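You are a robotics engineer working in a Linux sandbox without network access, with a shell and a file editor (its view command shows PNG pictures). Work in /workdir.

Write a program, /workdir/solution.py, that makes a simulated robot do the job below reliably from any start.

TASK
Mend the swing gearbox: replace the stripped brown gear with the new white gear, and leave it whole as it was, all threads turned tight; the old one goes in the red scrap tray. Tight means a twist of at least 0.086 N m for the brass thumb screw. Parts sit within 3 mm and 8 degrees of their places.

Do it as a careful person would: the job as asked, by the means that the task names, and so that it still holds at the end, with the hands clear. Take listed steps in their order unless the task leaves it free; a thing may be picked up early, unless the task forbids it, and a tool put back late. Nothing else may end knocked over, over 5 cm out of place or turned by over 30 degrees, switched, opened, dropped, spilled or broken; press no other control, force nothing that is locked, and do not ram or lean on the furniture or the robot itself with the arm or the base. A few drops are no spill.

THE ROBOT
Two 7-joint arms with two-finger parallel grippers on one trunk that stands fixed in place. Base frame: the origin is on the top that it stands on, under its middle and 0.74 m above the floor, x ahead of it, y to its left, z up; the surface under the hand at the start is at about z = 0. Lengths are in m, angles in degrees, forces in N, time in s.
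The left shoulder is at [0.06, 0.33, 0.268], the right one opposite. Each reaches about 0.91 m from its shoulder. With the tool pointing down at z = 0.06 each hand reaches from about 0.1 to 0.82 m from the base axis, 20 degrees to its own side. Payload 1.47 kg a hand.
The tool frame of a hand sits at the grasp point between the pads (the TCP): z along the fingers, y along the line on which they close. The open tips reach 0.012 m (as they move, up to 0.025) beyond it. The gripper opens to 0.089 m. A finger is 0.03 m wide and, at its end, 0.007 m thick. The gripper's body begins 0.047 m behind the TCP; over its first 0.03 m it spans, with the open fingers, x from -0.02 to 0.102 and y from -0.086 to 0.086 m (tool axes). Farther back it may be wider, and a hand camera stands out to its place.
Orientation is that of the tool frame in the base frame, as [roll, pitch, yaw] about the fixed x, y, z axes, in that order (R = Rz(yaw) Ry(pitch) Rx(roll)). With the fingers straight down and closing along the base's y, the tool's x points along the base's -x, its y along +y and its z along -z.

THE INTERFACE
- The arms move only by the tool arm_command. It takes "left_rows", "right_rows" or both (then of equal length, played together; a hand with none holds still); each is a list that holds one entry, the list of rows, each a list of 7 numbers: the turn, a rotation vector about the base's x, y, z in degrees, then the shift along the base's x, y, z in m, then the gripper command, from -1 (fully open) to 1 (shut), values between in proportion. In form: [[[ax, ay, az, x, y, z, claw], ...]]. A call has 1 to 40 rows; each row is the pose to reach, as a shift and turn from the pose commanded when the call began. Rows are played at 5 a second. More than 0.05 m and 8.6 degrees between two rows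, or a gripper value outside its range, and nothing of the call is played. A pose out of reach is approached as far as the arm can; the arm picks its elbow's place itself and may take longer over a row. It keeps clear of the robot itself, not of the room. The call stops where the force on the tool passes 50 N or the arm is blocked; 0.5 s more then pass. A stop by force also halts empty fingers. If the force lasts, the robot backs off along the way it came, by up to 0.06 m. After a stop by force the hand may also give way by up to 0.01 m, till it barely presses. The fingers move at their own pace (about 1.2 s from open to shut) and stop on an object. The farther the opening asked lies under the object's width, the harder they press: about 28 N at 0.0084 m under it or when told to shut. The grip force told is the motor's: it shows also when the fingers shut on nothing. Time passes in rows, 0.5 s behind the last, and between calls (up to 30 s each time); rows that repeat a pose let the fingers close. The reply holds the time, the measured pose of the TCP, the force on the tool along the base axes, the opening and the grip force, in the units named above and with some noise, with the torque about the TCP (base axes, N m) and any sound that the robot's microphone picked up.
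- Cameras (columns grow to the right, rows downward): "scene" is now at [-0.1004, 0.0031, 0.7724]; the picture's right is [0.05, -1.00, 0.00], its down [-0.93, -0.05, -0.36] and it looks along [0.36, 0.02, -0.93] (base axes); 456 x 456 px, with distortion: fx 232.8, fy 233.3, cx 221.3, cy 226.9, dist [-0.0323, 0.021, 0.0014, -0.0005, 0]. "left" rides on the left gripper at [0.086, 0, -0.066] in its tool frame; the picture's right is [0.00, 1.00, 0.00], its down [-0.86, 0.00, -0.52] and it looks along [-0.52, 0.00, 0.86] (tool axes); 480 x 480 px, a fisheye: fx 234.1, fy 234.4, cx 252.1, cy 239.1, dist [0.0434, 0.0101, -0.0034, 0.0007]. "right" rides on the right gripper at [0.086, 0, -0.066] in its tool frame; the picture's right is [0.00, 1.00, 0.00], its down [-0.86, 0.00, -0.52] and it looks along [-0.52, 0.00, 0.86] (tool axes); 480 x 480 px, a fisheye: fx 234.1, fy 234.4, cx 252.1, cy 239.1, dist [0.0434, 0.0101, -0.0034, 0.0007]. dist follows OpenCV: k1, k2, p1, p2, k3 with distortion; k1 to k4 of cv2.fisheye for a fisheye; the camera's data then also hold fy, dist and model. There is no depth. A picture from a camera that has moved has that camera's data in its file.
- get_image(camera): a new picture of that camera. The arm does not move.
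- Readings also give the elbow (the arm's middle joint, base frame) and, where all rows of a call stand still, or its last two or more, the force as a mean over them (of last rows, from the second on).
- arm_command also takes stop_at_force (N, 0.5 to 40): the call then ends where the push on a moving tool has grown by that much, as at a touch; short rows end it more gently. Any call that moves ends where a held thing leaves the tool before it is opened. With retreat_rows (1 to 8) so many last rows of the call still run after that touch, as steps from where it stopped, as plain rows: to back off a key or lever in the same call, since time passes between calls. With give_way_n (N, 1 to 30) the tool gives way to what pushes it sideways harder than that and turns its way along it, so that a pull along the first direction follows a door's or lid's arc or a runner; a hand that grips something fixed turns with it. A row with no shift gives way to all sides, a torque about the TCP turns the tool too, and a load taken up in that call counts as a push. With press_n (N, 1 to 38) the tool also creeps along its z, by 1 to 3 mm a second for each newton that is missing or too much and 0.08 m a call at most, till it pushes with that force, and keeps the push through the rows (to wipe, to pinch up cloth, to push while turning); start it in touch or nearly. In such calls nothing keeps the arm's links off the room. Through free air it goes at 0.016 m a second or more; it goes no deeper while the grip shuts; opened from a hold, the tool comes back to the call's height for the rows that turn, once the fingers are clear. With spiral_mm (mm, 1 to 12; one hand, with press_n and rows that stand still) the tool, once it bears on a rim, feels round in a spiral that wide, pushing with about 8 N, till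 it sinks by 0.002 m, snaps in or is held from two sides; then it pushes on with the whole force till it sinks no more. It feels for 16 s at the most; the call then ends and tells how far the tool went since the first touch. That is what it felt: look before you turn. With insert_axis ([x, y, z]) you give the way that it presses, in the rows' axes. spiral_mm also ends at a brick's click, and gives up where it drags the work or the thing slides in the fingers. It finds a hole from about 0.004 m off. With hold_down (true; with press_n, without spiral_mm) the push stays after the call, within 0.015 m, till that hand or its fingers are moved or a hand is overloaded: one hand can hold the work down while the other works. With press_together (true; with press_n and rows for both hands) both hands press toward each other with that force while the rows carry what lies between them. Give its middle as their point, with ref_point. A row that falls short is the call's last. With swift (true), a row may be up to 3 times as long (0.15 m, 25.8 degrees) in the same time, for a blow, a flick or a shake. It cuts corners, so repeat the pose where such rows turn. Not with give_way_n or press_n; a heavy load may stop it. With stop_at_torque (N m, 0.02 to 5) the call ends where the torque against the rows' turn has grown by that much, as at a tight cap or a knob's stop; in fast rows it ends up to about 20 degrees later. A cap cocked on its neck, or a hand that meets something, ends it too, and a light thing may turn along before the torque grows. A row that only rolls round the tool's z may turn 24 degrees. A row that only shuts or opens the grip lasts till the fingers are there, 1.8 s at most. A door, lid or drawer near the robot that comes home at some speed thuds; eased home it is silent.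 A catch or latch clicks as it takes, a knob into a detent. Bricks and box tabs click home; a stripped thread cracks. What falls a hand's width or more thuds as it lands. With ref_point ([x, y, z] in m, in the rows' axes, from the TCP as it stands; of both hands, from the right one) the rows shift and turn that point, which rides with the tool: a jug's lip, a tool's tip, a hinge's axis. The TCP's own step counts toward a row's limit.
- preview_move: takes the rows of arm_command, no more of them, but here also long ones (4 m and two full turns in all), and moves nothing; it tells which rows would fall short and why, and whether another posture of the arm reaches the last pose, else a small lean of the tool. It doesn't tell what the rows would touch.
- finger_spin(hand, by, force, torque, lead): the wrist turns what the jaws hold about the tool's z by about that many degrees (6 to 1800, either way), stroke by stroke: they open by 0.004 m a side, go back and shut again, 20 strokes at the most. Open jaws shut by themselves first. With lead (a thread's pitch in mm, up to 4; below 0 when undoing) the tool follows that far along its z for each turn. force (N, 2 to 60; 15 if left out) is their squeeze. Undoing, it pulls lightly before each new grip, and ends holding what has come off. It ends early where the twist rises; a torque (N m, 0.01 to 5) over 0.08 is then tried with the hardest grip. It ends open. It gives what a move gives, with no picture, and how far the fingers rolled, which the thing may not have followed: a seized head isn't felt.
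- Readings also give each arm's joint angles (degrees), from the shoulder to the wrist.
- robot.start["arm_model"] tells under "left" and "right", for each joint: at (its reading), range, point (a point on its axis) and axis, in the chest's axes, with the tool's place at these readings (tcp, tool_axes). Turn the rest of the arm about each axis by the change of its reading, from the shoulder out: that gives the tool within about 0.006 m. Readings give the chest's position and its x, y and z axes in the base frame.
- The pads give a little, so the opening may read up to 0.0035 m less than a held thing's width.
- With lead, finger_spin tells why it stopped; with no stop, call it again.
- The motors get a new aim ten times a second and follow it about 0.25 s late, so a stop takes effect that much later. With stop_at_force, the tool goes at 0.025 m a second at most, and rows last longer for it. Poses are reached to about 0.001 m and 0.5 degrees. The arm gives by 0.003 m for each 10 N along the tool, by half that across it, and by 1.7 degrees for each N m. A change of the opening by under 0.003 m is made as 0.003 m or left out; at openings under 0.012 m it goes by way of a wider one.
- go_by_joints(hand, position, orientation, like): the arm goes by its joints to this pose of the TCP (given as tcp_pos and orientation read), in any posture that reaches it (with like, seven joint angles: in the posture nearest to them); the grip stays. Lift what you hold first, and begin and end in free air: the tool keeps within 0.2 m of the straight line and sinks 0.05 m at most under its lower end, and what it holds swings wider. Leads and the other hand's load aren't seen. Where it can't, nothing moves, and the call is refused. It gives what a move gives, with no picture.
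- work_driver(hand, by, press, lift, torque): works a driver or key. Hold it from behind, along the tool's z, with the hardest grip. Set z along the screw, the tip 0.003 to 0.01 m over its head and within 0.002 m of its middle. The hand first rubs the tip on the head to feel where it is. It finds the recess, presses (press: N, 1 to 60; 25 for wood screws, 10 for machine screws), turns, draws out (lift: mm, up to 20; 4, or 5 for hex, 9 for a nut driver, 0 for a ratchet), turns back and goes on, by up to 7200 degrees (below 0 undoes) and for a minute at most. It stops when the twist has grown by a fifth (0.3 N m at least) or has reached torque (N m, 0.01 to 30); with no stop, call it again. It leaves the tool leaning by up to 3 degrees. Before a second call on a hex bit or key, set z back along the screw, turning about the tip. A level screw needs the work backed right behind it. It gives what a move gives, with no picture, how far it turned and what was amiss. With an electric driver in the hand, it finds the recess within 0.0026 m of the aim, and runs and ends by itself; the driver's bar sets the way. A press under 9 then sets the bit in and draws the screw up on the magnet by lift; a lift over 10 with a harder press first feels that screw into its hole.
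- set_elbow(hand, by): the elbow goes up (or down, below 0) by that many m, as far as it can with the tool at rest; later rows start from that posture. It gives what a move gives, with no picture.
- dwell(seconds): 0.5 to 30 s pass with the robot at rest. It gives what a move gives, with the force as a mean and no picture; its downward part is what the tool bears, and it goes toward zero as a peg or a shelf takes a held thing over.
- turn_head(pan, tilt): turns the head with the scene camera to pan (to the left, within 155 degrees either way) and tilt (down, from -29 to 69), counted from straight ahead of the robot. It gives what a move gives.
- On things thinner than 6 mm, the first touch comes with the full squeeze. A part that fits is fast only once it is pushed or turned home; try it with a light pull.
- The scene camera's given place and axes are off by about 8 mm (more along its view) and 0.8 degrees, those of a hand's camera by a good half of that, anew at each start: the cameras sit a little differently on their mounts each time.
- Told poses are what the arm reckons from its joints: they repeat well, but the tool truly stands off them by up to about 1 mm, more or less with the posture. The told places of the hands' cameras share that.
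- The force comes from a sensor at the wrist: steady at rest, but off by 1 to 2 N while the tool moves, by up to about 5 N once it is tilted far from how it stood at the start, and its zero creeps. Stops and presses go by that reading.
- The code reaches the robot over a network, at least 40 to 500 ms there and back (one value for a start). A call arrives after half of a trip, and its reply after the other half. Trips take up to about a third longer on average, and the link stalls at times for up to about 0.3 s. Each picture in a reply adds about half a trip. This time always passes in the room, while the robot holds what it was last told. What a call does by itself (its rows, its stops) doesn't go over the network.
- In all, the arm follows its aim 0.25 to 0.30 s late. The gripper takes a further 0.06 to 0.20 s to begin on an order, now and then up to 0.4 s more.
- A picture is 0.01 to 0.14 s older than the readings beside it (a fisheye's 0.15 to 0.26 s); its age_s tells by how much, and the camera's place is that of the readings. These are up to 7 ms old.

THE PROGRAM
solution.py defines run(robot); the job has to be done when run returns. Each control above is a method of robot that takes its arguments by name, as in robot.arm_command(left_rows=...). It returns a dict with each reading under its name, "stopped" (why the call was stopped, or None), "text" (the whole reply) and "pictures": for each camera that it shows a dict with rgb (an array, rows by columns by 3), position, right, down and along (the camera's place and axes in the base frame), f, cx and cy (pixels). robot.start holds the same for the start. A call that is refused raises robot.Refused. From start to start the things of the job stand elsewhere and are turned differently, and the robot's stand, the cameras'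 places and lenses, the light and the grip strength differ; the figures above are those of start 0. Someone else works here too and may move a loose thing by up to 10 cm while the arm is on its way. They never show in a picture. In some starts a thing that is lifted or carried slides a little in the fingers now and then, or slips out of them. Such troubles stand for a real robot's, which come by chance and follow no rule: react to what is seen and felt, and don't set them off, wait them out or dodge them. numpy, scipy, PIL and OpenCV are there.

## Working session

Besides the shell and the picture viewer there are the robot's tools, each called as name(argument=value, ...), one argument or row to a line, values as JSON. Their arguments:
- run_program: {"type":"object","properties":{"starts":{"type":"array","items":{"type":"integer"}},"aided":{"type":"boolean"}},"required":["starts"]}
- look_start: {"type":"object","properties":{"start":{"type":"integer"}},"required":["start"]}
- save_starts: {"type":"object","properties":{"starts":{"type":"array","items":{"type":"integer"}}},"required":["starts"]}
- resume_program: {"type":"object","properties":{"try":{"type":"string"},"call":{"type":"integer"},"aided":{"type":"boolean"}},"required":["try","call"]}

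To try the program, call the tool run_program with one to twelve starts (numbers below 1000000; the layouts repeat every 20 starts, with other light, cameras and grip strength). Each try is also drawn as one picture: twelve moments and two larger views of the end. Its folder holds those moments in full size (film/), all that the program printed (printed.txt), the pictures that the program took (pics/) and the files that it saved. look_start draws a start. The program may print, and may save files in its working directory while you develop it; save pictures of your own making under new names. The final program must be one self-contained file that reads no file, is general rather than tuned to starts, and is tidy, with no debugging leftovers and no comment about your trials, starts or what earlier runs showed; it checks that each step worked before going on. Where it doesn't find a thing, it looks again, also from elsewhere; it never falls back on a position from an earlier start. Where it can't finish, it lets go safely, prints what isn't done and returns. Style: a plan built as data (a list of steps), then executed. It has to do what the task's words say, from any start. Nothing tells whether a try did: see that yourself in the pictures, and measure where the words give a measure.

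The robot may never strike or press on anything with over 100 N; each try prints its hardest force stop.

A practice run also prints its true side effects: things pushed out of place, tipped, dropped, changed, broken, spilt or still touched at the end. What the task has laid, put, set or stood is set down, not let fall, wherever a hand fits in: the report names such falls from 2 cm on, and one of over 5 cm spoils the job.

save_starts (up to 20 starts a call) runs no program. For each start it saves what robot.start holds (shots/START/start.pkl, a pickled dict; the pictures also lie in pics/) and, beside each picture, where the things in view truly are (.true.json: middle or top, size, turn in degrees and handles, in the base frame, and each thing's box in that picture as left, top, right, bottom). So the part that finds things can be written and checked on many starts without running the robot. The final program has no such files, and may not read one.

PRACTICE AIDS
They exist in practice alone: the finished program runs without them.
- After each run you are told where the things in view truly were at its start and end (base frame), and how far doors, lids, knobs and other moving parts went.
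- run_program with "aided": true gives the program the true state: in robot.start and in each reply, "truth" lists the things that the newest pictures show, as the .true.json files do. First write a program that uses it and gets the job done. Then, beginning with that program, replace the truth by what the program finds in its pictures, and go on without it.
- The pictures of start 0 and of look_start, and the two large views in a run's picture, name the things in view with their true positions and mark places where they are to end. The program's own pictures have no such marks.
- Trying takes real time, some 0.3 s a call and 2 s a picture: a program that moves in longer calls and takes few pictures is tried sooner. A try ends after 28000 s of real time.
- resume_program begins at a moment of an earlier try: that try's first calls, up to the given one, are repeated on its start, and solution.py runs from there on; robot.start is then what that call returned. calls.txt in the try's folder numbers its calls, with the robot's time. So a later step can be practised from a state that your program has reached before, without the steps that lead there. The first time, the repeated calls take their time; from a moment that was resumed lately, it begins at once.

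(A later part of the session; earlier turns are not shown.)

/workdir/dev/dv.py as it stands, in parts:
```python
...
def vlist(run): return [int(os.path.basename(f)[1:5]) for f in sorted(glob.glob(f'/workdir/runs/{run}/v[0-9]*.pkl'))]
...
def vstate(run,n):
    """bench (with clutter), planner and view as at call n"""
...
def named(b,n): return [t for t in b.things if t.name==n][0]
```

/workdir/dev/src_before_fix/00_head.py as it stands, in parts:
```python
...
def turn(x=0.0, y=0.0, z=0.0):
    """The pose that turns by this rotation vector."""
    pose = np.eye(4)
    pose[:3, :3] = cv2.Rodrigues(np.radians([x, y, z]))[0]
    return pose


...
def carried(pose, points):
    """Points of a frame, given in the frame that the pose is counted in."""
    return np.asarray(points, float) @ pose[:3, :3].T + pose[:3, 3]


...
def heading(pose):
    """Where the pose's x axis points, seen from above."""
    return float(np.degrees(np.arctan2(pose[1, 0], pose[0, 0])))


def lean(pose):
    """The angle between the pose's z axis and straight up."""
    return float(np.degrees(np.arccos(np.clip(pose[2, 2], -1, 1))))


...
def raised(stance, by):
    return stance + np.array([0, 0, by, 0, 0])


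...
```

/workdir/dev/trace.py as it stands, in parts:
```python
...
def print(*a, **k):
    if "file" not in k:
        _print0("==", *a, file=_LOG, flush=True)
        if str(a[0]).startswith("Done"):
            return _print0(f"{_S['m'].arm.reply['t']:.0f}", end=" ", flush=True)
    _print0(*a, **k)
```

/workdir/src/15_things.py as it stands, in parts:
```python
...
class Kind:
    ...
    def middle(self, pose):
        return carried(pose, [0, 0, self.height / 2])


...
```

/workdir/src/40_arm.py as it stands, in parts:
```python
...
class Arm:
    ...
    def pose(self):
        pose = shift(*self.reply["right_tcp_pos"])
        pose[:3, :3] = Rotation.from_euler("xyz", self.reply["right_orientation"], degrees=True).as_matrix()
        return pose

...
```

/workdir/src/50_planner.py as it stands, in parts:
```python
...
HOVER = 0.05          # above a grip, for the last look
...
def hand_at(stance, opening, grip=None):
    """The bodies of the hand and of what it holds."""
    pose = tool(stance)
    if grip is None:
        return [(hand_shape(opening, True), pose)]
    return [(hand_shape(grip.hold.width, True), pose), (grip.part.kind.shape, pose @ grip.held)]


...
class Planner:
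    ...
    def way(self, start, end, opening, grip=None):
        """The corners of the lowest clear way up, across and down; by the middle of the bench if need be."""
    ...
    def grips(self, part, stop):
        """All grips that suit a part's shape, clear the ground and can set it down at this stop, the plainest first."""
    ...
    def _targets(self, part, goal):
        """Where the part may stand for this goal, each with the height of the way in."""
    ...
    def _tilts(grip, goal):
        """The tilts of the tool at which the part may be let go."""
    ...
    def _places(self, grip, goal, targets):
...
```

run_program(
  starts=[15,0,3,5,9,12,13,16],
  aided=true,
)

```text
start 15: the program ran to its end; ended at 900 s after 501 calls; force stops 0; side effects: none; picture: runs/017_start15/film.png
truly, at the start (base frame, m): white gear middle [0.203, -0.088, 0.013], turned 36.0 degrees; cream gearbox cover middle [0.323, -0.033, 0.081], turned -90.0 degrees; brass thumb screw middle [0.283, -0.02, 0.081], turned -90.0 degrees; brass thumb screw middle [0.363, -0.02, 0.081], turned -90.0 degrees; black swing knob middle [0.323, -0.02, 0.105], turned -90.0 degrees; red scrap tray top [0.197, 0.018, 0.004], turned 1.0 degrees; leaflet middle [0.535, 0.012, 0.133], turned -87.0 degrees; screw block middle [0.368, -0.255, 0.009], turned -90.0 degrees; red scrap tray middle [0.197, 0.018, 0.012], turned 1.0 degrees; black dimmer knob middle [0.353, 0.395, 0.008], turned -90.0 degrees
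truly, at the end (base frame, m): white gear middle [0.323, -0.02, 0.069], turned 37.0 degrees; cream gearbox cover middle [0.323, -0.033, 0.081], turned -90.0 degrees; brass thumb screw middle [0.283, -0.02, 0.081], turned -40.0 degrees; brass thumb screw middle [0.363, -0.02, 0.081], turned -130.0 degrees; black swing knob middle [0.323, -0.02, 0.105], turned -89.0 degrees; stripped brown gear middle [0.198, 0.017, 0.017], turned -90.0 degrees; red scrap tray top [0.197, 0.018, 0.004], turned 1.0 degrees; red scrap tray middle [0.197, 0.018, 0.012], turned 1.0 degrees; white socket module middle [0.273, 0.51, 0.015], turned -90.0 degrees; cream fan regulator middle [0.273, 0.425, 0.02], turned -90.0 degrees; grey dimmer module middle [0.353, 0.52, 0.02], turned -90.0 degrees; blue regulator knob middle [0.353, 0.455, 0.008], turned -55.0 degrees; leaflet middle [0.535, 0.012, 0.133], turned -87.0 degrees; black dimmer knob middle [0.353, 0.395, 0.008], turned -90.0 degrees; screw block middle [0.368, -0.255, 0.009], turned -89.0 degrees; fan switchboard middle [0.333, 0.7, 0.023], turned -90.0 degrees
27 87 208 325 360 393 432 472 509 538 The near screw isn't where it was. Looking for it.
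The near screw: it slipped out of the fingers. Trying again.
611 645 742 840 871 887 896

start 0: the program ran to its end; ended at 851 s after 489 calls; force stops 0; side effects: none; picture: runs/017_start0/film.png
truly, at the start (base frame, m): white gear middle [0.213, -0.068, 0.013], turned -113.0 degrees; cream gearbox cover middle [0.323, -0.133, 0.081], turned -90.0 degrees; brass thumb screw middle [0.283, -0.12, 0.081], turned -90.0 degrees; brass thumb screw middle [0.363, -0.12, 0.081], turned -90.0 degrees; black swing knob middle [0.323, -0.12, 0.105], turned -90.0 degrees; red scrap tray top [0.303, 0.135, 0.004], turned -90.0 degrees; screw block middle [0.368, -0.355, 0.009], turned -90.0 degrees; red scrap tray middle [0.303, 0.135, 0.012], turned -90.0 degrees; leaflet middle [0.593, -0.018, 0.133], turned -95.0 degrees
truly, at the end (base frame, m): white gear middle [0.323, -0.12, 0.069], turned -113.0 degrees; cream gearbox cover middle [0.323, -0.133, 0.081], turned -89.0 degrees; brass thumb screw middle [0.283, -0.12, 0.081], turned -115.0 degrees; brass thumb screw middle [0.363, -0.12, 0.081], turned -114.0 degrees; black swing knob middle [0.323, -0.12, 0.105], turned -90.0 degrees; stripped brown gear middle [0.303, 0.135, 0.017], turned -90.0 degrees; red scrap tray top [0.303, 0.135, 0.004], turned -90.0 degrees; red scrap tray middle [0.303, 0.135, 0.012], turned -90.0 degrees; black dimmer knob middle [0.353, 0.295, 0.008], turned -90.0 degrees; white socket module middle [0.273, 0.41, 0.015], turned -90.0 degrees; cream fan regulator middle [0.273, 0.325, 0.02], turned -90.0 degrees; leaflet middle [0.593, -0.018, 0.133], turned -95.0 degrees; fan switchboard middle [0.333, 0.6, 0.023], turned -90.0 degrees; grey dimmer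 module middle [0.353, 0.42, 0.02], turned -90.0 degrees; blue regulator knob middle [0.353, 0.355, 0.008], turned -55.0 degrees
26 86 202 316 349 380 423 459 493 524 558 586 690 793 827 839 847

start 3: the program ran to its end; ended at 999 s after 513 calls; force stops 0; side effects: none; picture: runs/017_start3/film.png
truly, at the start (base frame, m): white gear middle [0.431, -0.069, 0.013], turned -171.0 degrees; cream gearbox cover middle [0.323, -0.133, 0.081], turned -90.0 degrees; brass thumb screw middle [0.283, -0.12, 0.081], turned -90.0 degrees; brass thumb screw middle [0.363, -0.12, 0.081], turned -90.0 degrees; black swing knob middle [0.323, -0.12, 0.105], turned -90.0 degrees; red scrap tray top [0.303, 0.135, 0.004], turned -90.0 degrees; screw block middle [0.368, -0.355, 0.009], turned -90.0 degrees; leaflet middle [0.602, -0.111, 0.133], turned -98.0 degrees; red scrap tray middle [0.303, 0.135, 0.012], turned -90.0 degrees; black dimmer knob middle [0.353, 0.295, 0.008], turned -90.0 degrees
truly, at the end (base frame, m): white gear middle [0.323, -0.12, 0.069], turned -111.0 degrees; cream gearbox cover middle [0.324, -0.133, 0.081], turned -90.0 degrees; brass thumb screw middle [0.283, -0.12, 0.081], turned -112.0 degrees; brass thumb screw middle [0.363, -0.12, 0.081], turned -171.0 degrees; black swing knob middle [0.323, -0.12, 0.105], turned -90.0 degrees; stripped brown gear middle [0.304, 0.135, 0.017], turned -90.0 degrees; red scrap tray top [0.303, 0.135, 0.004], turned -90.0 degrees; red scrap tray middle [0.303, 0.135, 0.012], turned -90.0 degrees; black dimmer knob middle [0.353, 0.295, 0.008], turned -90.0 degrees; white socket module middle [0.273, 0.41, 0.015], turned -90.0 degrees; cream fan regulator middle [0.273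, 0.325, 0.02], turned -90.0 degrees; fan switchboard middle [0.333, 0.6, 0.023], turned -90.0 degrees; grey dimmer module middle [0.353, 0.42, 0.02], turned -90.0 degrees; blue regulator knob middle [0.353, 0.355, 0.008], turned -55.0 degrees; leaflet middle [0.602, -0.111, 0.133], turned -98.0 degrees
32 94 227 377 414 454 507 548 598 632 672 704 812 922 970 983 994

start 5: the program ran to its end; ended at 699 s after 404 calls; force stops 0; side effects: none; picture: runs/017_start5/film.png
truly, at the start (base frame, m): white gear middle [0.145, -0.019, 0.013], turned 167.0 degrees; cream gearbox cover middle [0.323, -0.033, 0.081], turned -90.0 degrees; brass thumb screw middle [0.283, -0.02, 0.081], turned -90.0 degrees; brass thumb screw middle [0.363, -0.02, 0.081], turned -90.0 degrees; black swing knob middle [0.323, -0.02, 0.105], turned -90.0 degrees; red scrap tray top [0.303, 0.235, 0.004], turned -90.0 degrees; leaflet middle [0.588, 0.051, 0.133], turned -88.0 degrees; red scrap tray middle [0.303, 0.235, 0.012], turned -90.0 degrees; screw block middle [0.368, -0.255, 0.009], turned -90.0 degrees; black dimmer knob middle [0.353, 0.395, 0.008], turned -90.0 degrees; cream fan regulator middle [0.273, 0.425, 0.02], turned -90.0 degrees; blue regulator knob middle [0.353, 0.455, 0.008], turned -55.0 degrees
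truly, at the end (base frame, m): white gear middle [0.145, -0.019, 0.013], turned 167.0 degrees; cream gearbox cover middle [0.323, -0.033, 0.081], turned -90.0 degrees; brass thumb screw middle [0.217, 0.053, 0.007], turned -175.0 degrees; brass thumb screw middle [0.363, -0.02, 0.081], turned -90.0 degrees; black swing knob middle [0.396, -0.124, 0.01], turned -105.0 degrees; red scrap tray top [0.303, 0.235, 0.004], turned -90.0 degrees; red scrap tray middle [0.303, 0.235, 0.012], turned -90.0 degrees; white socket module middle [0.273, 0.51, 0.015], turned -90.0 degrees; cream fan regulator middle [0.273, 0.425, 0.02], turned -90.0 degrees; grey dimmer module middle [0.353, 0.52, 0.02], turned -90.0 degrees; blue regulator knob middle [0.353, 0.455, 0.008], turned -55.0 degrees; black dimmer knob middle [0.353, 0.395, 0.008], turned -90.0 degrees; fan switchboard middle [0.333, 0.7, 0.023], turned -90.0 degrees; leaflet middle [0.588, 0.051, 0.133], turned -88.0 degrees; screw block middle [0.368, -0.255, 0.009], turned -90.0 degrees
32 101 The near screw: it slipped out of the fingers. Trying again.
Stopped: the near screw didn't get there in 8 tries.
Not done: take the near screw out; take the far screw out; lift the cover off; put the brown gear in the scrap tray; fit the white gear; put the cover on; put the far screw in; start the far screw's thread; put the near screw in; start the near screw's thread; tighten the near screw; tighten the far screw; put the knob on; press the knob home; check the work.

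start 9: the program ran to its end; ended at 1239 s after 634 calls; force stops 0; side effects: none; picture: runs/017_start9/film.png
truly, at the start (base frame, m): white gear middle [0.187, -0.226, 0.013], turned 35.0 degrees; cream gearbox cover middle [0.323, -0.133, 0.081], turned -90.0 degrees; brass thumb screw middle [0.283, -0.12, 0.081], turned -90.0 degrees; brass thumb screw middle [0.363, -0.12, 0.081], turned -90.0 degrees; black swing knob middle [0.323, -0.12, 0.105], turned -90.0 degrees; red scrap tray top [0.303, 0.135, 0.004], turned -90.0 degrees; red scrap tray middle [0.303, 0.135, 0.012], turned -90.0 degrees; black dimmer knob middle [0.353, 0.295, 0.008], turned -90.0 degrees; screw block middle [0.368, -0.355, 0.009], turned -90.0 degrees; cream fan regulator middle [0.273, 0.325, 0.02], turned -90.0 degrees; blue regulator knob middle [0.353, 0.355, 0.008], turned -55.0 degrees; leaflet middle [0.616, -0.207, 0.133], turned -88.0 degrees; grey dimmer module middle [0.353, 0.42, 0.02], turned -90.0 degrees; white socket module middle [0.273, 0.41, 0.015], turned -90.0 degrees
truly, at the end (base frame, m): white gear middle [0.323, -0.12, 0.069], turned -160.0 degrees; cream gearbox cover middle [0.323, -0.133, 0.081], turned -90.0 degrees; brass thumb screw middle [0.283, -0.12, 0.081], turned 37.0 degrees; brass thumb screw middle [0.363, -0.12, 0.081], turned -121.0 degrees; black swing knob middle [0.323, -0.12, 0.105], turned -90.0 degrees; stripped brown gear middle [0.303, 0.135, 0.017], turned -90.0 degrees; red scrap tray top [0.303, 0.135, 0.004], turned -90.0 degrees; red scrap tray middle [0.303, 0.135, 0.012], turned -90.0 degrees; black dimmer knob middle [0.353, 0.295, 0.008], turned -90.0 degrees; white socket module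 middle [0.273, 0.41, 0.015], turned -90.0 degrees; cream fan regulator middle [0.273, 0.325, 0.02], turned -90.0 degrees; fan switchboard middle [0.333, 0.6, 0.023], turned -90.0 degrees; grey dimmer module middle [0.353, 0.42, 0.02], turned -90.0 degrees; blue regulator knob middle [0.353, 0.355, 0.008], turned -55.0 degrees
33 100 The near screw: it slipped out of the fingers. Trying again.
474 609 646 684 748 794 844 876 911 945 1058 1166 1205 1223 1234

start 12: the program ran to its end; ended at 914 s after 512 calls; force stops 0; side effects: none; picture: runs/017_start12/film.png
truly, at the start (base frame, m): white gear middle [0.316, -0.168, 0.013], turned 156.0 degrees; cream gearbox cover middle [0.323, -0.033, 0.081], turned -90.0 degrees; brass thumb screw middle [0.283, -0.02, 0.081], turned -90.0 degrees; brass thumb screw middle [0.363, -0.02, 0.081], turned -90.0 degrees; black swing knob middle [0.323, -0.02, 0.105], turned -90.0 degrees; red scrap tray top [0.226, -0.017, 0.004], turned 100.0 degrees; leaflet middle [0.587, -0.015, 0.133], turned -103.0 degrees; red scrap tray middle [0.226, -0.017, 0.012], turned 100.0 degrees; screw block middle [0.368, -0.255, 0.009], turned -90.0 degrees; black dimmer knob middle [0.353, 0.395, 0.008], turned -90.0 degrees; cream fan regulator middle [0.273, 0.425, 0.02], turned -90.0 degrees
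truly, at the end (base frame, m): white gear middle [0.323, -0.02, 0.069], turned 156.0 degrees; cream gearbox cover middle [0.323, -0.033, 0.081], turned -91.0 degrees; brass thumb screw middle [0.283, -0.02, 0.081], turned -113.0 degrees; brass thumb screw middle [0.363, -0.02, 0.081], turned -131.0 degrees; black swing knob middle [0.323, -0.02, 0.105], turned -90.0 degrees; stripped brown gear middle [0.223, -0.003, 0.017], turned -75.0 degrees; red scrap tray top [0.226, -0.017, 0.004], turned 100.0 degrees; red scrap tray middle [0.226, -0.017, 0.012], turned 100.0 degrees; white socket module middle [0.273, 0.51, 0.015], turned -90.0 degrees; cream fan regulator middle [0.273, 0.425, 0.02], turned -90.0 degrees; grey dimmer module middle [0.353, 0.52, 0.02], turned -90.0 degrees; screw block middle [0.368, -0.256, 0.009], turned -90.0 degrees; blue regulator knob middle [0.353, 0.455, 0.008], turned -55.0 degrees; black dimmer knob middle [0.353, 0.395, 0.008], turned -90.0 degrees; fan switchboard middle [0.333, 0.7, 0.023], turned -90.0 degrees; leaflet middle [0.587, -0.015, 0.133], turned -103.0 degrees
26 89 202 319 352 385 425 465 498 527 562 594 744 845 890 903 910

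start 13: the program ran to its end; ended at 948 s after 521 calls; force stops 0; side effects: none; picture: runs/017_start13/film.png
truly, at the start (base frame, m): white gear middle [0.117, -0.207, 0.013], turned -165.0 degrees; cream gearbox cover middle [0.323, -0.033, 0.081], turned -90.0 degrees; brass thumb screw middle [0.283, -0.02, 0.081], turned -90.0 degrees; brass thumb screw middle [0.363, -0.02, 0.081], turned -90.0 degrees; black swing knob middle [0.323, -0.02, 0.105], turned -90.0 degrees; red scrap tray top [0.303, 0.235, 0.004], turned -90.0 degrees; red scrap tray middle [0.303, 0.235, 0.012], turned -90.0 degrees; leaflet middle [0.611, 0.023, 0.133], turned -92.0 degrees; black dimmer knob middle [0.353, 0.395, 0.008], turned -90.0 degrees; screw block middle [0.368, -0.255, 0.009], turned -90.0 degrees; cream fan regulator middle [0.273, 0.425, 0.02], turned -90.0 degrees; blue regulator knob middle [0.353, 0.455, 0.008], turned -55.0 degrees
truly, at the end (base frame, m): white gear middle [0.323, -0.02, 0.069], turned 104.0 degrees; cream gearbox cover middle [0.323, -0.033, 0.081], turned -89.0 degrees; brass thumb screw middle [0.283, -0.02, 0.081], turned -58.0 degrees; brass thumb screw middle [0.363, -0.02, 0.081], turned -131.0 degrees; black swing knob middle [0.323, -0.02, 0.105], turned -91.0 degrees; stripped brown gear middle [0.306, 0.234, 0.017], turned -90.0 degrees; red scrap tray top [0.303, 0.235, 0.004], turned -90.0 degrees; red scrap tray middle [0.303, 0.235, 0.012], turned -90.0 degrees; white socket module middle [0.273, 0.51, 0.015], turned -90.0 degrees; black dimmer knob middle [0.353, 0.395, 0.008], turned -90.0 degrees; cream fan regulator middle [0.273, 0.425, 0.02], turned -90.0 degrees; grey dimmer module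 middle [0.353, 0.52, 0.02], turned -90.0 degrees; blue regulator knob middle [0.353, 0.455, 0.008], turned -55.0 degrees; leaflet middle [0.611, 0.023, 0.133], turned -92.0 degrees; fan switchboard middle [0.333, 0.7, 0.023], turned -90.0 degrees
26 83 213 330 361 393 The white gear isn't where it was. Looking for it.
442 484 524 555 588 618 775 883 The knob isn't where it was. Looking for it.
920 934 944

start 16: the program ran to its end; ended at 919 s after 486 calls; force stops 0; side effects: none; picture: runs/017_start16/film.png
truly, at the start (base frame, m): white gear middle [0.103, -0.16, 0.013], turned 130.0 degrees; cream gearbox cover middle [0.323, -0.033, 0.081], turned -90.0 degrees; brass thumb screw middle [0.283, -0.02, 0.081], turned -90.0 degrees; brass thumb screw middle [0.363, -0.02, 0.081], turned -90.0 degrees; black swing knob middle [0.323, -0.02, 0.105], turned -90.0 degrees; red scrap tray top [0.303, 0.235, 0.004], turned -90.0 degrees; leaflet middle [0.511, 0.105, 0.133], turned -89.0 degrees; red scrap tray middle [0.303, 0.235, 0.012], turned -90.0 degrees; screw block middle [0.368, -0.255, 0.009], turned -90.0 degrees; black dimmer knob middle [0.353, 0.395, 0.008], turned -90.0 degrees; cream fan regulator middle [0.273, 0.425, 0.02], turned -90.0 degrees
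truly, at the end (base frame, m): white gear middle [0.323, -0.02, 0.069], turned 131.0 degrees; cream gearbox cover middle [0.323, -0.033, 0.081], turned -90.0 degrees; brass thumb screw middle [0.283, -0.02, 0.081], turned -118.0 degrees; brass thumb screw middle [0.363, -0.02, 0.081], turned -136.0 degrees; black swing knob middle [0.323, -0.02, 0.105], turned -90.0 degrees; stripped brown gear middle [0.303, 0.234, 0.017], turned -90.0 degrees; red scrap tray top [0.303, 0.235, 0.004], turned -90.0 degrees; red scrap tray middle [0.303, 0.235, 0.012], turned -90.0 degrees; leaflet middle [0.511, 0.105, 0.133], turned -89.0 degrees; white socket module middle [0.273, 0.51, 0.015], turned -90.0 degrees; black dimmer knob middle [0.353, 0.395, 0.008], turned -90.0 degrees; cream fan regulator middle [0.273, 0.425, 0.02], turned -90.0 degrees; grey dimmer module middle [0.353, 0.52, 0.02], turned -90.0 degrees; blue regulator knob middle [0.353, 0.455, 0.008], turned -55.0 degrees; fan switchboard middle [0.333, 0.7, 0.023], turned -90.0 degrees
27 85 216 345 376 412 475 517 548 581 615 645 749 857 888 903 915
```

```bash
cd /workdir; python3 dev/sum.py 017_start5 017_start9 017_start15 | cut -c1-230
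```

```text
#### 017_start5
 s0 [21]   measure_gearbox (1.3s) (6, 0.81, [322.0, -19.7], 0.18, [-2.1, 0.5, -2.6], 'ERR [-1.0, 0.3, 0.0] true yaw -90.0 tilt 0')
 s2 [90] == FALSIFIED put screw block [-33.0, -18.0]
 s2  [93] t216.8 arm_command n15  p[320.9, -241.3, 144.7] o[179.9, -0.1, 119.3] F[0.2, -0.2, 0.5] Tz0.0 w0.0 heard: thud; stopped in row 12 (right hand): the held thing left the tool; the commanded pose is now the measured one
 s2 [93] == The near screw: it slipped out of the fingers. Trying again.
 s2 [109]   find_fallen (4.5s) ('near screw', 3, 'merit 1.69 at [310.3, -215.6, 7.1] lean 67 az -102 ERR [-0.7, 0.4, 0.1] true yaw 158.0 tilt 67')
 s2 [153]   find_fallen (4.7s) ('near screw', 3, 'merit 1.67 at [220.8, 51.3, 7.1] lean 67 az 69 ERR [-1.2, 0.3, 0.1] true yaw -10.0 tilt 67')
 s2 [198]   find_fallen (4.3s) ('near screw', 3, 'merit 1.76 at [214.0, 52.8, 7.1] lean 67 az 94 ERR [-1.0, -0.2, 0.1] true yaw 8.0 tilt 67')
 s2 [240]   find_fallen (3.3s) ('near screw', 3, 'merit 1.70 at [215.7, 52.1, 7.1] lean 67 az -91 ERR [-0.3, -0.9, 0.1] true yaw -177.0 tilt 68')
 s2 [283]   find_fallen (4.9s) ('near screw', 3, 'merit 1.72 at [215.2, 52.2, 7.1] lean 67 az -89 ERR [-0.8, -0.8, 0.1] true yaw -176.0 tilt 68')
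 s2 [324]   find_fallen (4.6s) ('near screw', 3, 'merit 1.72 at [215.5, 52.2, 7.1] lean 67 az -90 ERR [-1.5, -0.8, 0.1] true yaw -177.0 tilt 68')
 s2 [364]   find_fallen (4.9s) ('near screw', 3, 'merit 1.70 at [215.1, 51.8, 7.1] lean 67 az -90 ERR [-0.9, -0.2, 0.1] true yaw -176.0 tilt 68')
 s2 [403]   find_fallen (4.5s) ('near screw', 3, 'merit 1.67 at [215.6, 52.2, 7.1] lean 67 az -88 ERR [-1.4, -0.8, 0.1] true yaw -175.0 tilt 68')
 s2 [403] == Stopped: the near screw didn't get there in 8 tries.
 s2 [403] == Not done: take the near screw out; take the far screw out; lift the cover off; put the brown gear in the scrap tray; fit the white gear; put the cover on; put the far screw in; start the far screw's thread; put the ne
 steps done 2
#### 017_start9
 s0 [21]   measure_gearbox (1.3s) (6, 0.79, [323.1, -119.4], -0.26, [1.6, -1.1, -6.9], 'ERR [0.1, 0.6, 0.0] true yaw -90.0 tilt 0')
 s2 [87] == FALSIFIED put screw block [16.0, 72.0]
 s2  [90] t215.5 arm_command n14  p[367.1, -298.5, 159.9] o[179.6, -0.1, 106.5] F[-0.1, 0.3, -0.4] Tz-0.01 w0.0 heard: thud; stopped in row 12 (right hand): the held thing left the tool; the commanded pose is now the measured one
 s2 [90] == The near screw: it slipped out of the fingers. Trying again.
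 s2 [109]   find_fallen (4.5s) ('near screw', 3, 'merit 1.65 at [349.3, -226.5, 7.9] lean 71 az 81 ERR [0.3, 0.5, 0.9] true yaw 119.0 tilt 67')
 s2 [148]   find_fallen (4.3s) ('near screw', 3, 'merit 1.74 at [300.2, -241.4, 8.7] lean 90 az -91 ERR [0.2, 0.6, -0.3] true yaw -1.0 tilt 90')
 s2 [187]   find_fallen (4.5s) ('near screw', 3, 'merit 1.76 at [301.3, -233.6, 8.7] lean 90 az 91 ERR [-0.7, 0.4, -0.3] true yaw -179.0 tilt 90')
 s2 [201]   update (0.5s) ('near screw', [21.9, 0.0, 23.2], 'lean', 66.9, -89.6, 'ERR [-0.3, -1.2, -0.1] true yaw -60.0 tilt 65')
 s2 [226]   find_fallen (4.2s) ('near screw', 3, 'merit 1.68 at [457.5, -130.7, 7.1] lean 67 az -91 ERR [0.5, 0.3, 0.1] true yaw -62.0 tilt 68')
 s2 [243]   find screw block loose merit 1.80 at [370.3, -364.4, 0.0] lean 0 heading 94.6 ERR [-0.7, 0.6, 0.0] true yaw -85.0 tilt 0 MOVED from [367.9, -354.9, 0.0]
 s5 [350] == FALSIFIED put scrap tray [84.0, 4.0]
 s6 [366] == FALSIFIED take white gear [39.0, 91.0]
 s8 [430] == FALSIFIED take screw block [96.0, -18.0]
 s8 [434]   find far screw loose merit 1.56 at [364.9, -392.5, 0.0] lean 0 heading 0.0 ERR [-7.1, -3.5, -10.0] true yaw 110.0 tilt 0 MOVED from [371.9, -387.9, 10.0]
 s8 [438]   find far screw None
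 s8 [438]   find screw block loose merit 1.59 at [370.4, -366.0, 0.0] lean 0 heading 94.3 ERR [0.4, -0.0, 0.0] true yaw -85.0 tilt 0
 s8 [438]   find far screw block merit 2.28 at [371.2, -388.7, 10.0] lean 0 heading 94.3 ERR [-0.8, 0.3, 0.0] true yaw 110.0 tilt 0 MOVED from [364.9, -392.5, 0.0]
 s14 [586] == FALSIFIED take knob [7.0, 31.0]
 s16 [633]   find brown gear loose merit 1.55 at [303.3, 135.4, 4.0] lean 0 heading 0.0 ERR [0.3, 0.4, -0.0] true yaw -90.0 tilt 0
 steps done 17
#### 017_start15
 s0 [21]   measure_gearbox (1.3s) (6, 0.73, [323.1, -20.3], 0.18, [3.9, 2.1, 6.8], 'ERR [0.1, -0.3, 0.0] true yaw -90.0 tilt 0')
 s5 [204]   update (0.4s) ('brown gear', [0.3, 0.0, 39.6], 'lean', 0.1, 0.0, 'ERR [1.1, -0.8, 0.2] true yaw -90.0 tilt 0')
 s6 [211] == FALSIFIED take white gear [-66.0, 36.0]
 s7 [240] == FALSIFIED take cover [50.0, 6.0]
 s8 [271] == FALSIFIED take screw block [23.0, 7.0]
 s8 [275]   find far screw None
 s8 [275]   find screw block loose merit 1.57 at [368.0, -255.8, 0.0] lean 0 heading 90.2 ERR [-0.0, -0.8, 0.0] true yaw -90.0 tilt 0
 s10 [312] == FALSIFIED take screw block [26.0, 64.0]
 s10 [316]   find near screw None
 s10 [316]   find screw block loose merit 1.22 at [368.5, -255.7, 0.0] lean 0 heading -89.8 ERR [0.5, -0.7, 0.0] true yaw -90.0 tilt 0
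 s10 [316]   find near screw None
 s10 [316] == The near screw isn't where it was. Looking for it.
 s10  [335] t560.7 arm_command n12  p[368.4, -232.5, 103.2] o[-179.7, -0.1, 90.5] F[0.0, -0.8, 0.5] Tz0.0 w0.0 stopped in row 7 (right hand): the held thing left the tool; the commanded pose is now the measured one
 s10 [335] == The near screw: it slipped out of the fingers. Trying again.
 s10 [340]   find near screw loose merit 1.54 at [359.9, -233.0, 18.0] lean 0 heading 0.0 ERR [-3.1, 1.0, 6.0] true yaw 103.0 tilt 28
 s10 [350]   find_fallen (4.5s) ('near screw', 3, 'merit 1.70 at [363.1, -234.5, 25.3] lean 25 az -167 ERR [0.1, -0.5, -0.7] true yaw 103.0 tilt 28')
 s14 [457] == FALSIFIED take knob [-25.0, -88.0]
 steps done 17
```

```bash
cd /workdir; python3 dev/sum.py 017_start0 017_start3 017_start12 017_start13 017_start16 | grep -v MOVED | cut -c1-230; sed -n '/^   \[7[0-9]\]/,/slipped/p' runs/017_start5/trace.txt | tail -22 | cut -c1-260
```

```text
#### 017_start0
 s0 [21]   measure_gearbox (1.1s) (6, 0.74, [322.7, -119.4], 0.33, [-0.8, 3.1, -5.0], 'ERR [-0.3, 0.6, 0.0] true yaw -90.0 tilt 0')
 s6 [218] == FALSIFIED take white gear [-66.0, 36.0]
 s6  [243] t418.0 arm_command n2 {'press_n': 6, 'spiral_mm': 3, 'insert_axis': [0, 0, -1]} p[323.2, -120.8, 97.8] o[-179.9, -0.1, 90.5] F[-0.2, -0.3, 0.9] Tz0.01 w0.0141 stopped in row 2 (right hand): it sank and bears again, or i
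 s7 [248] == FALSIFIED take cover [50.0, 6.0]
 s8 [277] == FALSIFIED take screw block [23.0, 7.0]
 s8 [281]   find far screw None
 s10 [321] == FALSIFIED take screw block [85.0, 29.0]
 s10 [329]   find near screw None
 s14 [440] == FALSIFIED take knob [-18.0, -15.0]
 steps done 17
#### 017_start3
 s0 [21]   measure_gearbox (1.2s) (6, 0.83, [323.6, -119.3], 0.11, [-2.9, 2.7, -1.5], 'ERR [0.6, 0.7, 0.0] true yaw -90.0 tilt 0')
 s3 [157] == FALSIFIED put screw block [-9.0, 83.0]
 s3 [162]   find screw block loose merit 1.53 at [368.5, -354.0, 0.0] lean 0 heading 90.1 ERR [0.5, 1.0, 0.0] true yaw -90.0 tilt 0
 s5 [214] == FALSIFIED put scrap tray [21.0, 5.0]
 s6 [230] == FALSIFIED take white gear [50.0, 4.0]
 s6 [235]   find white gear loose merit 1.57 at [432.1, -69.1, 0.0] lean 0 heading 0.0 ERR [1.1, -0.1, 0.0] true yaw -171.0 tilt 0
 s7 [264] == FALSIFIED take cover [-28.0, 13.0]
 s8 [292] == FALSIFIED take screw block [-54.0, -39.0]
 s8 [300]   find far screw None
 s10 [345] == FALSIFIED take screw block [-22.0, 56.0]
 s10 [349]   find near screw None
 s10 [349]   find screw block loose merit 1.44 at [369.3, -354.6, 0.0] lean 0 heading 90.5 ERR [1.3, 0.4, 0.0] true yaw -90.0 tilt 0
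 s14 [459] == FALSIFIED take knob [-9.0, -96.0]
 s14 [477]   memorise (0.0s) ('knob', [-0.5, 0.0, 27.0], 'seems', [-0.9, 0.2], 0.3, 'ERR [-0.2, 2.2, -0.3] true yaw -90.0 tilt 0')
 s14  [490] t964.0 arm_command n2 {'press_n': 6, 'spiral_mm': 3, 'insert_axis': [0, 0, -1]} p[322.9, -118.1, 123.3] o[179.7, 0.3, 90.2] F[0.0, -1.1, 0.7] Tz-0.02 w0.0195 stopped in row 2 (right hand): it sank and bears again, or i
 steps done 17
#### 017_start12
 s0 [21]   measure_gearbox (1.3s) (6, 0.71, [323.1, -20.1], 0.47, [-3.7, 2.7, -0.0], 'ERR [0.1, -0.1, 0.0] true yaw -90.0 tilt 0')
 s6 [221] == FALSIFIED take white gear [-66.0, 36.0]
 s7 [250] == FALSIFIED take cover [-17.0, -17.0]
 s7 [254]   find cover loose merit 1.86 at [101.9, 119.9, 0.0] lean 0 heading 0.1 ERR [11.0, -59.4, -0.5] true yaw -92.0 tilt 0
 s10 [327] == FALSIFIED take screw block [26.0, 64.0]
 s10 [331]   find near screw None
 s14 [459] == FALSIFIED take knob [-61.0, -36.0]
 s14 [463]   find knob loose merit 1.92 at [211.4, 96.2, 0.0] lean 0 heading 0.0 ERR [-0.6, 2.2, 0.0] true yaw -90.0 tilt 0
 s14  [488] t884.7 arm_command n2 {'press_n': 6, 'spiral_mm': 3, 'insert_axis': [0, 0, -1]} p[323.1, -18.8, 124.1] o[179.7, 0.2, 89.8] F[0.7, 0.0, 2.1] Tz0.01 w0.0194 stopped in row 2 (right hand): it sank and bears again, or is h
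 steps done 17
#### 017_start13
 s0 [21]   measure_gearbox (1.3s) (6, 0.73, [323.3, -19.8], -0.54, [2.6, 7.5, -6.4], 'ERR [0.3, 0.2, 0.0] true yaw -90.0 tilt 0')
 s2 [89] == FALSIFIED put screw block [25.0, -0.0]
 s5 [203] == FALSIFIED put scrap tray [-87.0, 0.0]
 s5 [208]   find scrap tray loose merit 1.74 at [305.1, 234.3, 0.0] lean 0 heading 89.7 ERR [2.1, -0.7, 0.0] true yaw -90.0 tilt 0
 s5 [212]   follow (0.0s) ('scrap tray', True, [305.2, 233.7], 89.5, 'ERR [2.2, -1.3, 0.0] true yaw -90.0 tilt 0')
 s6 [219] == FALSIFIED take white gear [39.0, 91.0]
 s6 [224]   find white gear None
 s6 [224] == The white gear isn't where it was. Looking for it.
 s6  [247] t437.2 arm_command n2 {'press_n': 6, 'spiral_mm': 3, 'insert_axis': [0, 0, -1]} p[322.6, -26.7, 97.2] o[179.8, -15.3, 89.5] F[0.1, 0.0, 0.4] Tz0.01 w0.014 stopped in row 2 (right hand): it sank and bears again, or is he
 s7  [278] t478.7 arm_command n2 {'press_n': 6, 'spiral_mm': 3, 'insert_axis': [0, 0, -1]} p[323.0, -21.3, 101.8] o[-179.8, -0.1, 89.7] F[-0.4, -0.3, 0.5] Tz0.01 w0.0231 stopped in row 2 (right hand): it sank and bears again, or i
 s8 [285] == FALSIFIED take screw block [96.0, -18.0]
 s8 [293]   find far screw None
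 s14 [466] == FALSIFIED take knob [44.0, 36.0]
 s14 [470]   find knob None
 s14 [470] == The knob isn't where it was. Looking for it.
 steps done 17
#### 017_start16
 s0 [21]   measure_gearbox (1.4s) (6, 0.79, [322.6, -20.5], -0.1, [-2.7, -0.8, 10.2], 'ERR [-0.4, -0.5, 0.0] true yaw -90.0 tilt 0')
 s2 [87] == FALSIFIED put screw block [16.0, 72.0]
 s2  [105] t210.7 arm_command n2 {'press_n': 6, 'spiral_mm': 3, 'insert_axis': [0, 0, -1]} p[365.1, -230.4, 52.4] o[179.8, 0.2, 90.0] F[-0.2, -0.4, 0.6] Tz0.0 w0.0177 stopped in row 2 (right hand): it sank and bears again, or is h
 s2 [107]   sink (0.0s) (np.True_, [-1.9, 3.2, 0.3])
 s3  [168] t339.4 arm_command n2 {'press_n': 6, 'spiral_mm': 3, 'insert_axis': [0, 0, -1]} p[367.4, -277.1, 52.2] o[-179.9, -0.4, 89.8] F[-0.6, 0.3, 0.6] Tz0.0 w0.0177 stopped in row 2 (right hand): it sank and bears again, or is 
 s4 [187]   update (0.7s) ('cover', [0.1, 0.0, 30.0], 'lean', 0.3, 0.2, 'ERR [-0.3, -2.4, -0.0] true yaw -90.0 tilt 1')
 s5 [205] == FALSIFIED put scrap tray [-87.0, 0.0]
 s6 [221] == FALSIFIED take white gear [-89.0, 28.0]
 s7 [258] == FALSIFIED take cover [34.0, 13.0]
 s10 [326] == FALSIFIED take screw block [41.0, -21.0]
 s10 [330]   find near screw None
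 s10 [330]   find screw block loose merit 1.59 at [366.6, -257.2, 0.0] lean 0 heading 91.9 ERR [-0.4, -0.2, 0.0] true yaw -88.0 tilt 0
 s16 [482]   find scrap tray loose merit 1.52 at [305.0, 237.3, 0.0] lean 0 heading 90.0 ERR [2.0, 2.3, 0.0] true yaw -90.0 tilt 0
 steps done 17
   [75] t173.5 arm_command n7  p[282.2, -20.0, 111.3] o[180.0, 0.1, -160.0] F[0.5, -0.5, 0.7] Tz0.0 w0.0179 
   [76] t177.8 arm_command n10  p[282.6, -19.7, 111.4] o[179.9, 0.0, 49.9] F[0.7, -0.5, 0.6] Tz0.0 w0.0179 
   [77] t180.1 arm_command n7  p[282.0, -20.1, 111.8] o[179.9, -0.1, -160.0] F[0.2, -1.3, 0.9] Tz0.02 w0.0179 
   [78] t184.1 arm_command n10  p[282.4, -19.9, 111.5] o[-180.0, 0.1, 49.9] F[-0.6, -0.5, 0.7] Tz0.01 w0.0175 
   [79] t186.4 arm_command n7  p[282.3, -20.0, 111.8] o[180.0, 0.0, -160.0] F[0.2, -0.7, 1.0] Tz-0.01 w0.0175 
   [80] t190.7 arm_command n10  p[282.5, -20.2, 112.1] o[-179.9, 0.2, 50.2] F[-0.1, -0.8, 0.5] Tz-0.01 w0.0179 
   [81] t193.0 arm_command n7  p[282.4, -20.1, 112.4] o[-179.9, 0.1, -160.0] F[0.0, -0.5, 0.6] Tz-0.01 w0.0179 
   [82] t197.2 arm_command n10  p[282.6, -20.0, 112.1] o[-180.0, 0.1, 49.7] F[1.0, -0.9, 0.2] Tz0.0 w0.0179 
   [83] t199.5 arm_command n7  p[282.3, -20.2, 112.4] o[-180.0, 0.0, -160.0] F[0.3, -0.5, 0.6] Tz-0.02 w0.0179 
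   [84] look
  memorise (0.0s) ('near screw', [-0.2, 0.0, 41.1], 'seems', [0.1, 0.3], 110.2, 'ERR [-0.5, 0.3, 0.4] true yaw 60.0 tilt 0')
   [85] t201.6 arm_command n5 {'stop_at_force': 5} p[282.3, -20.2, 112.4] o[-179.9, 0.0, -159.9] F[0.1, -0.4, 0.3] Tz0.02 w0.0179 stopped in row 4 (right hand): the force on the tool changed by as much as was asked; the commanded pose now lies on the row's lin
   [86] t202.7 arm_command n1  p[282.3, -20.1, 112.4] o[-179.9, 0.0, -160.0] F[1.2, -2.4, 0.3] Tz0.01 w0.0179 
   [87] t206.8 arm_command n10  p[282.3, -19.7, 113.2] o[179.8, 0.2, 49.9] F[2.1, -2.0, 0.4] Tz0.0 w0.0175 
   [88] t209.1 arm_command n7  p[282.1, -19.5, 113.4] o[180.0, 0.1, -159.6] F[0.4, -1.1, 0.5] Tz0.01 w0.0175 
   [89] look
  memorise (0.0s) ('near screw', [-0.2, 0.0, 41.9], 'seems', [0.3, 0.2], 110.4, 'ERR [-0.7, 0.6, 0.5] true yaw -150.0 tilt 0')
   [90] t211.6 arm_command n5 {'stop_at_force': 5} p[281.8, -19.0, 117.2] o[179.9, 0.1, -159.7] F[0.0, -0.1, 0.1] Tz0.01 w0.0175 
== FALSIFIED put screw block [-33.0, -18.0]
   [92] t213.8 arm_command n4  p[281.6, -19.7, 145.3] o[179.9, 0.1, -159.8] F[0.2, -0.2, 0.1] Tz0.01 w0.0175 
   [93] t216.8 arm_command n15  p[320.9, -241.3, 144.7] o[179.9, -0.1, 119.3] F[0.2, -0.2, 0.5] Tz0.0 w0.0 heard: thud; stopped in row 12 (right hand): the held thing left the tool; the commanded pose is now the measured one
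== The near screw: it slipped out of the fingers. Trying again.
```

```bash
cd /workdir; for r in 017_start5 017_start9 016_start10; do echo $r; grep -E "choose_grip|choose_place|preview FAILS|find_fallen|sink" runs/$r/trace.txt | grep -A14 -m1 find_fallen | cut -c1-200; done; cd dev; cat > u8.py <<'EOF'
from dv import *
for run,n in (('017_start5',109),('017_start5',153),('017_start5',198),('017_start5',283),('017_start9',109),('017_start9',148),('016_start10',105)):
    ns=vlist(run); n=min(k for k in ns if k>n)
    b,p,v,r=vstate(run,n); g=named(b,'near screw')
    print('##',run,n,g.nest,(g.kind.middle(g.pose)*1000).round(),round(lean(g.pose)),round(heading(g.pose@turn(y=-90))))
    tg=p._targets(g,'block'); seen=set()
    for grip in p.grips(g,'block'):
        room=min(b.room(hand_at(raised(grip.stance,by),grip.hold.opening),but=[g]) for by in (0,.02,.05))
        key=(round(grip.stance[3]),grip.stance[4])
        if key in seen: continue
        seen.add(key)
        pl=list(p._places(grip,'block',tg))
        print('  ',key,'aside',carried(grip.held,[0,0,.022])[0].round(4),'room',round(room,4),'tilts',np.round(p._tilts(grip,'block')),'places',len(pl), bool(p.way(p.arm.aim, raised(grip.stance,HOVER),grip.hold.opening)))
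EOF
python3 u8.py
```

```text
017_start5
  find_fallen (4.5s) ('near screw', 3, 'merit 1.69 at [310.3, -215.6, 7.1] lean 67 az -102 ERR [-0.7, 0.4, 0.1] true yaw 158.0 tilt 67')
  choose_grip (0.7s) ('near screw', [311.0, -212.5, 31.5], [-281.6, 0.0], 0.018, 'side')
  choose_grip (0.7s) ('near screw', [311.0, -211.8, 31.5], [-281.6, 0.0], 0.018, 'side')
  choose_place (0.2s) ('side', ([216.0, 48.5, 30.8], [-89.8, 0.0]))
  choose_place (0.1s) ('side', ([216.0, 48.5, 30.8], [-89.8, 0.0]))
  sink (0.0s) (np.True_, [0.1, -0.5, 0.1])
  find_fallen (4.7s) ('near screw', 3, 'merit 1.67 at [220.8, 51.3, 7.1] lean 67 az 69 ERR [-1.2, 0.3, 0.1] true yaw -10.0 tilt 67')
  choose_grip (1.8s) ('near screw', [223.5, 58.1, 30.0], [-110.7, 0.0], 0.018, 'side')
  choose_grip (1.7s) ('near screw', [223.2, 57.5, 30.0], [-110.7, 0.0], 0.018, 'side')
  choose_place (0.1s) ('side', ([216.0, 59.3, 29.7], [-89.8, 0.0]))
  choose_place (0.1s) ('side', ([216.0, 59.3, 29.7], [-89.8, 0.0]))
  sink (0.0s) (np.True_, [0.1, 0.1, 0.1])
  find_fallen (4.3s) ('near screw', 3, 'merit 1.76 at [214.0, 52.8, 7.1] lean 67 az 94 ERR [-1.0, -0.2, 0.1] true yaw 8.0 tilt 67')
  choose_grip (1.6s) ('near screw', [213.5, 60.1, 30.0], [-265.6, 0.0], 0.018, 'side')
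  choose_grip (1.6s) ('near screw', [213.1, 60.7, 30.0], [-265.6, 0.0], 0.018, 'side')
017_start9
  find_fallen (4.5s) ('near screw', 3, 'merit 1.65 at [349.3, -226.5, 7.9] lean 71 az 81 ERR [0.3, 0.5, 0.9] true yaw 119.0 tilt 67')
  choose_grip (0.3s) ('near screw', [350.6, -219.0, 30.3], [-279.4, 0.0], 0.018, 'side')
  choose_grip (0.3s) ('near screw', [351.1, -217.2, 30.1], [-279.4, -8.0], 0.018, 'side')
  choose_place (0.1s) ('side', ([304.0, -246.7, 31.1], [-90.3, -3.9]))
  choose_place (0.1s) ('side', ([304.0, -246.7, 31.1], [-90.3, -3.9]))
  sink (0.0s) (np.True_, [0.4, -0.0, 1.2])
  find_fallen (4.3s) ('near screw', 3, 'merit 1.74 at [300.2, -241.4, 8.7] lean 90 az -91 ERR [0.2, 0.6, -0.3] true yaw -1.0 tilt 90')
  choose_grip (0.6s) ('near screw', [300.1, -249.4, 28.5], [-270.7, 0.0], 0.018, 'side')
  choose_grip (0.7s) ('near screw', [300.3, -249.5, 28.5], [-270.7, 0.0], 0.018, 'side')
  choose_place (0.1s) ('side', ([304.0, -238.9, 29.1], [-90.3, -23.0]))
  choose_place (0.1s) ('side', ([304.0, -238.9, 29.1], [-90.3, -23.0]))
  sink (0.0s) (np.True_, [0.0, -0.0, -0.1])
  find_fallen (4.5s) ('near screw', 3, 'merit 1.76 at [301.3, -233.6, 8.7] lean 90 az 91 ERR [-0.7, 0.4, -0.3] true yaw -179.0 tilt 90')
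  choose_grip (0.2s) ('near screw', [301.1, -225.6, 28.5], [-269.1, 0.0], 0.018, 'side')
  choose_grip (0.2s) ('near screw', [301.6, -225.2, 28.5], [-269.1, 0.0], 0.018, 'side')
016_start10
  find_fallen (4.8s) ('near screw', 3, 'merit 1.71 at [353.1, -293.6, 7.1] lean 67 az 114 ERR [0.1, 0.4, 0.1] true yaw -163.0 tilt 67')
  choose_grip (0.6s) ('near screw', [350.1, -286.9, 30.0], [-245.7, 0.0], 0.018, 'side')
  choose_grip (0.5s) ('near screw', [350.2, -286.8, 30.0], [-245.7, 0.0], 0.018, 'side')
  choose_place (0.3s) ('side', ([220.0, -7.4, 30.0], [-90.1, 0.0]))
  choose_place (0.1s) ('side', ([220.0, -7.4, 30.0], [-90.1, -0.0]))
  sink (0.0s) (np.True_, [-0.1, 0.0, 0.1])
  find_fallen (4.9s) ('near screw', 3, 'merit 1.71 at [218.0, 0.8, 7.1] lean 67 az -97 ERR [-0.0, -0.2, 0.1] true yaw -8.0 tilt 67')
  choose_grip (0.4s) ('near screw', [216.1, -15.2, 30.2], [-96.9, -45.0], 0.018, 'block')
  choose_grip (0.4s) ('near screw', [216.3, -15.1, 30.2], [-96.9, -45.0], 0.018, 'block')
  choose_place (0.0s) ('block', ([367.1, -361.7, 48.0], [-90.1, 22.0]))
  choose_place (0.0s) ('block', ([367.0, -362.0, 48.0], [-90.1, 22.0]))
  sink (0.0s) (np.True_, [0.1, -0.4, 0.3])
  choose_grip (0.1s) ('far screw', [362.6, -119.7, 108.8], [-90.1, 0.0], 0.018, 'block')
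  choose_grip (0.0s) ('far screw', [362.5, -119.7, 108.8], [-90.1, 0.0], 0.018, 'block')
  choose_place (0.0s) ('block', ([366.8, -332.3, 52.3], [-90.1, 0.0]))
## 017_start5 113 fallen [ 310. -216.    7.] 67 -102
   (-282, np.float64(15.0)) aside -0.0 room -0.008 tilts [-52.] places 0 True
   (-282, np.float64(25.0)) aside 0.008 room -0.0032 tilts [-42.] places 0 True
   (-282, np.float64(32.0)) aside 0.008 room -0.0042 tilts [-35.] places 0 True
   (-102, np.float64(-35.0)) aside -0.008 room -0.0044 tilts [32.] places 0 True
   (-102, np.float64(-45.0)) aside -0.008 room -0.0054 tilts [22.] places 14 True
   (-102, np.float64(-52.0)) aside -0.008 room -0.0063 tilts [15.] places 43 True
   (-102, np.float64(-58.0)) aside -0.008 room -0.0072 tilts [9.] places 43 True
## 017_start5 158 fallen [221.  51.   7.] 67 69
   (-111, np.float64(15.0)) aside 0.0 room 0.0091 tilts [-52.] places 0 True
   (-111, np.float64(25.0)) aside 0.008 room 0.0093 tilts [-42.] places 0 True
   (-111, np.float64(32.0)) aside 0.008 room 0.0093 tilts [-35.] places 0 True
## 017_start5 202 fallen [214.  53.   7.] 67 94
   (-86, np.float64(15.0)) aside 0.0 room 0.0197 tilts [-52.] places 0 True
   (-86, np.float64(25.0)) aside 0.008 room 0.0179 tilts [-42.] places 0 True
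   (-86, np.float64(32.0)) aside 0.008 room 0.016 tilts [-35.] places 0 True
## 017_start5 288 fallen [215.  52.   7.] 67 -89
   (-269, np.float64(15.0)) aside -0.0 room 0.0054 tilts [-52.] places 0 True
   (-269, np.float64(25.0)) aside 0.008 room 0.0003 tilts [-42.] places 0 True
   (-269, np.float64(32.0)) aside 0.008 room -0.0031 tilts [-35.] places 0 True
   (-89, np.float64(-35.0)) aside -0.008 room -0.0019 tilts [32.] places 0 True
   (-89, np.float64(-45.0)) aside -0.008 room -0.0033 tilts [22.] places 14 True
   (-89, np.float64(-52.0)) aside -0.008 room -0.0033 tilts [15.] places 43 True
   (-89, np.float64(-58.0)) aside -0.008 room -0.0033 tilts [9.] places 43 True
## 017_start9 112 fallen [ 349. -227.    8.] 71 81
   (-99, np.float64(15.0)) aside -0.0 room -0.0275 tilts [-56.] places 0 True
   (-99, np.float64(25.0)) aside 0.005 room -0.0279 tilts [-46.] places 0 True
   (-99, np.float64(32.0)) aside 0.008 room -0.0278 tilts [-39.] places 0 True
   (-279, np.float64(-45.0)) aside -0.008 room -0.0343 tilts [26.] places 2 True
   (-279, np.float64(-52.0)) aside -0.008 room -0.0403 tilts [19.] places 39 True
   (-279, np.float64(-58.0)) aside -0.008 room -0.0404 tilts [13.] places 39 True
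## 017_start9 151 fallen [ 300. -241.    9.] 90 -91
   (-271, np.float64(32.0)) aside 0.0105 room 0.0153 tilts [-58.] places 0 True
   (-91, np.float64(-58.0)) aside -0.0105 room 0.0059 tilts [32.] places 0 True
## 016_start10 109 fallen [ 353. -294.    7.] 67 114
   (-66, np.float64(15.0)) aside -0.0 room -0.0045 tilts [-52.] places 0 True
   (-66, np.float64(25.0)) aside 0.008 room -0.0113 tilts [-42.] places 0 True
   (-66, np.float64(32.0)) aside 0.008 room -0.0139 tilts [-35.] places 0 True
   (-246, np.float64(-35.0)) aside -0.008 room 0.0031 tilts [32.] places 0 True
   (-246, np.float64(-45.0)) aside -0.008 room -0.0056 tilts [22.] places 13 True
   (-246, np.float64(-52.0)) aside -0.008 room -0.0214 tilts [15.] places 37 True
   (-246, np.float64(-58.0)) aside -0.008 room -0.0355 tilts [9.] places 43 True
```

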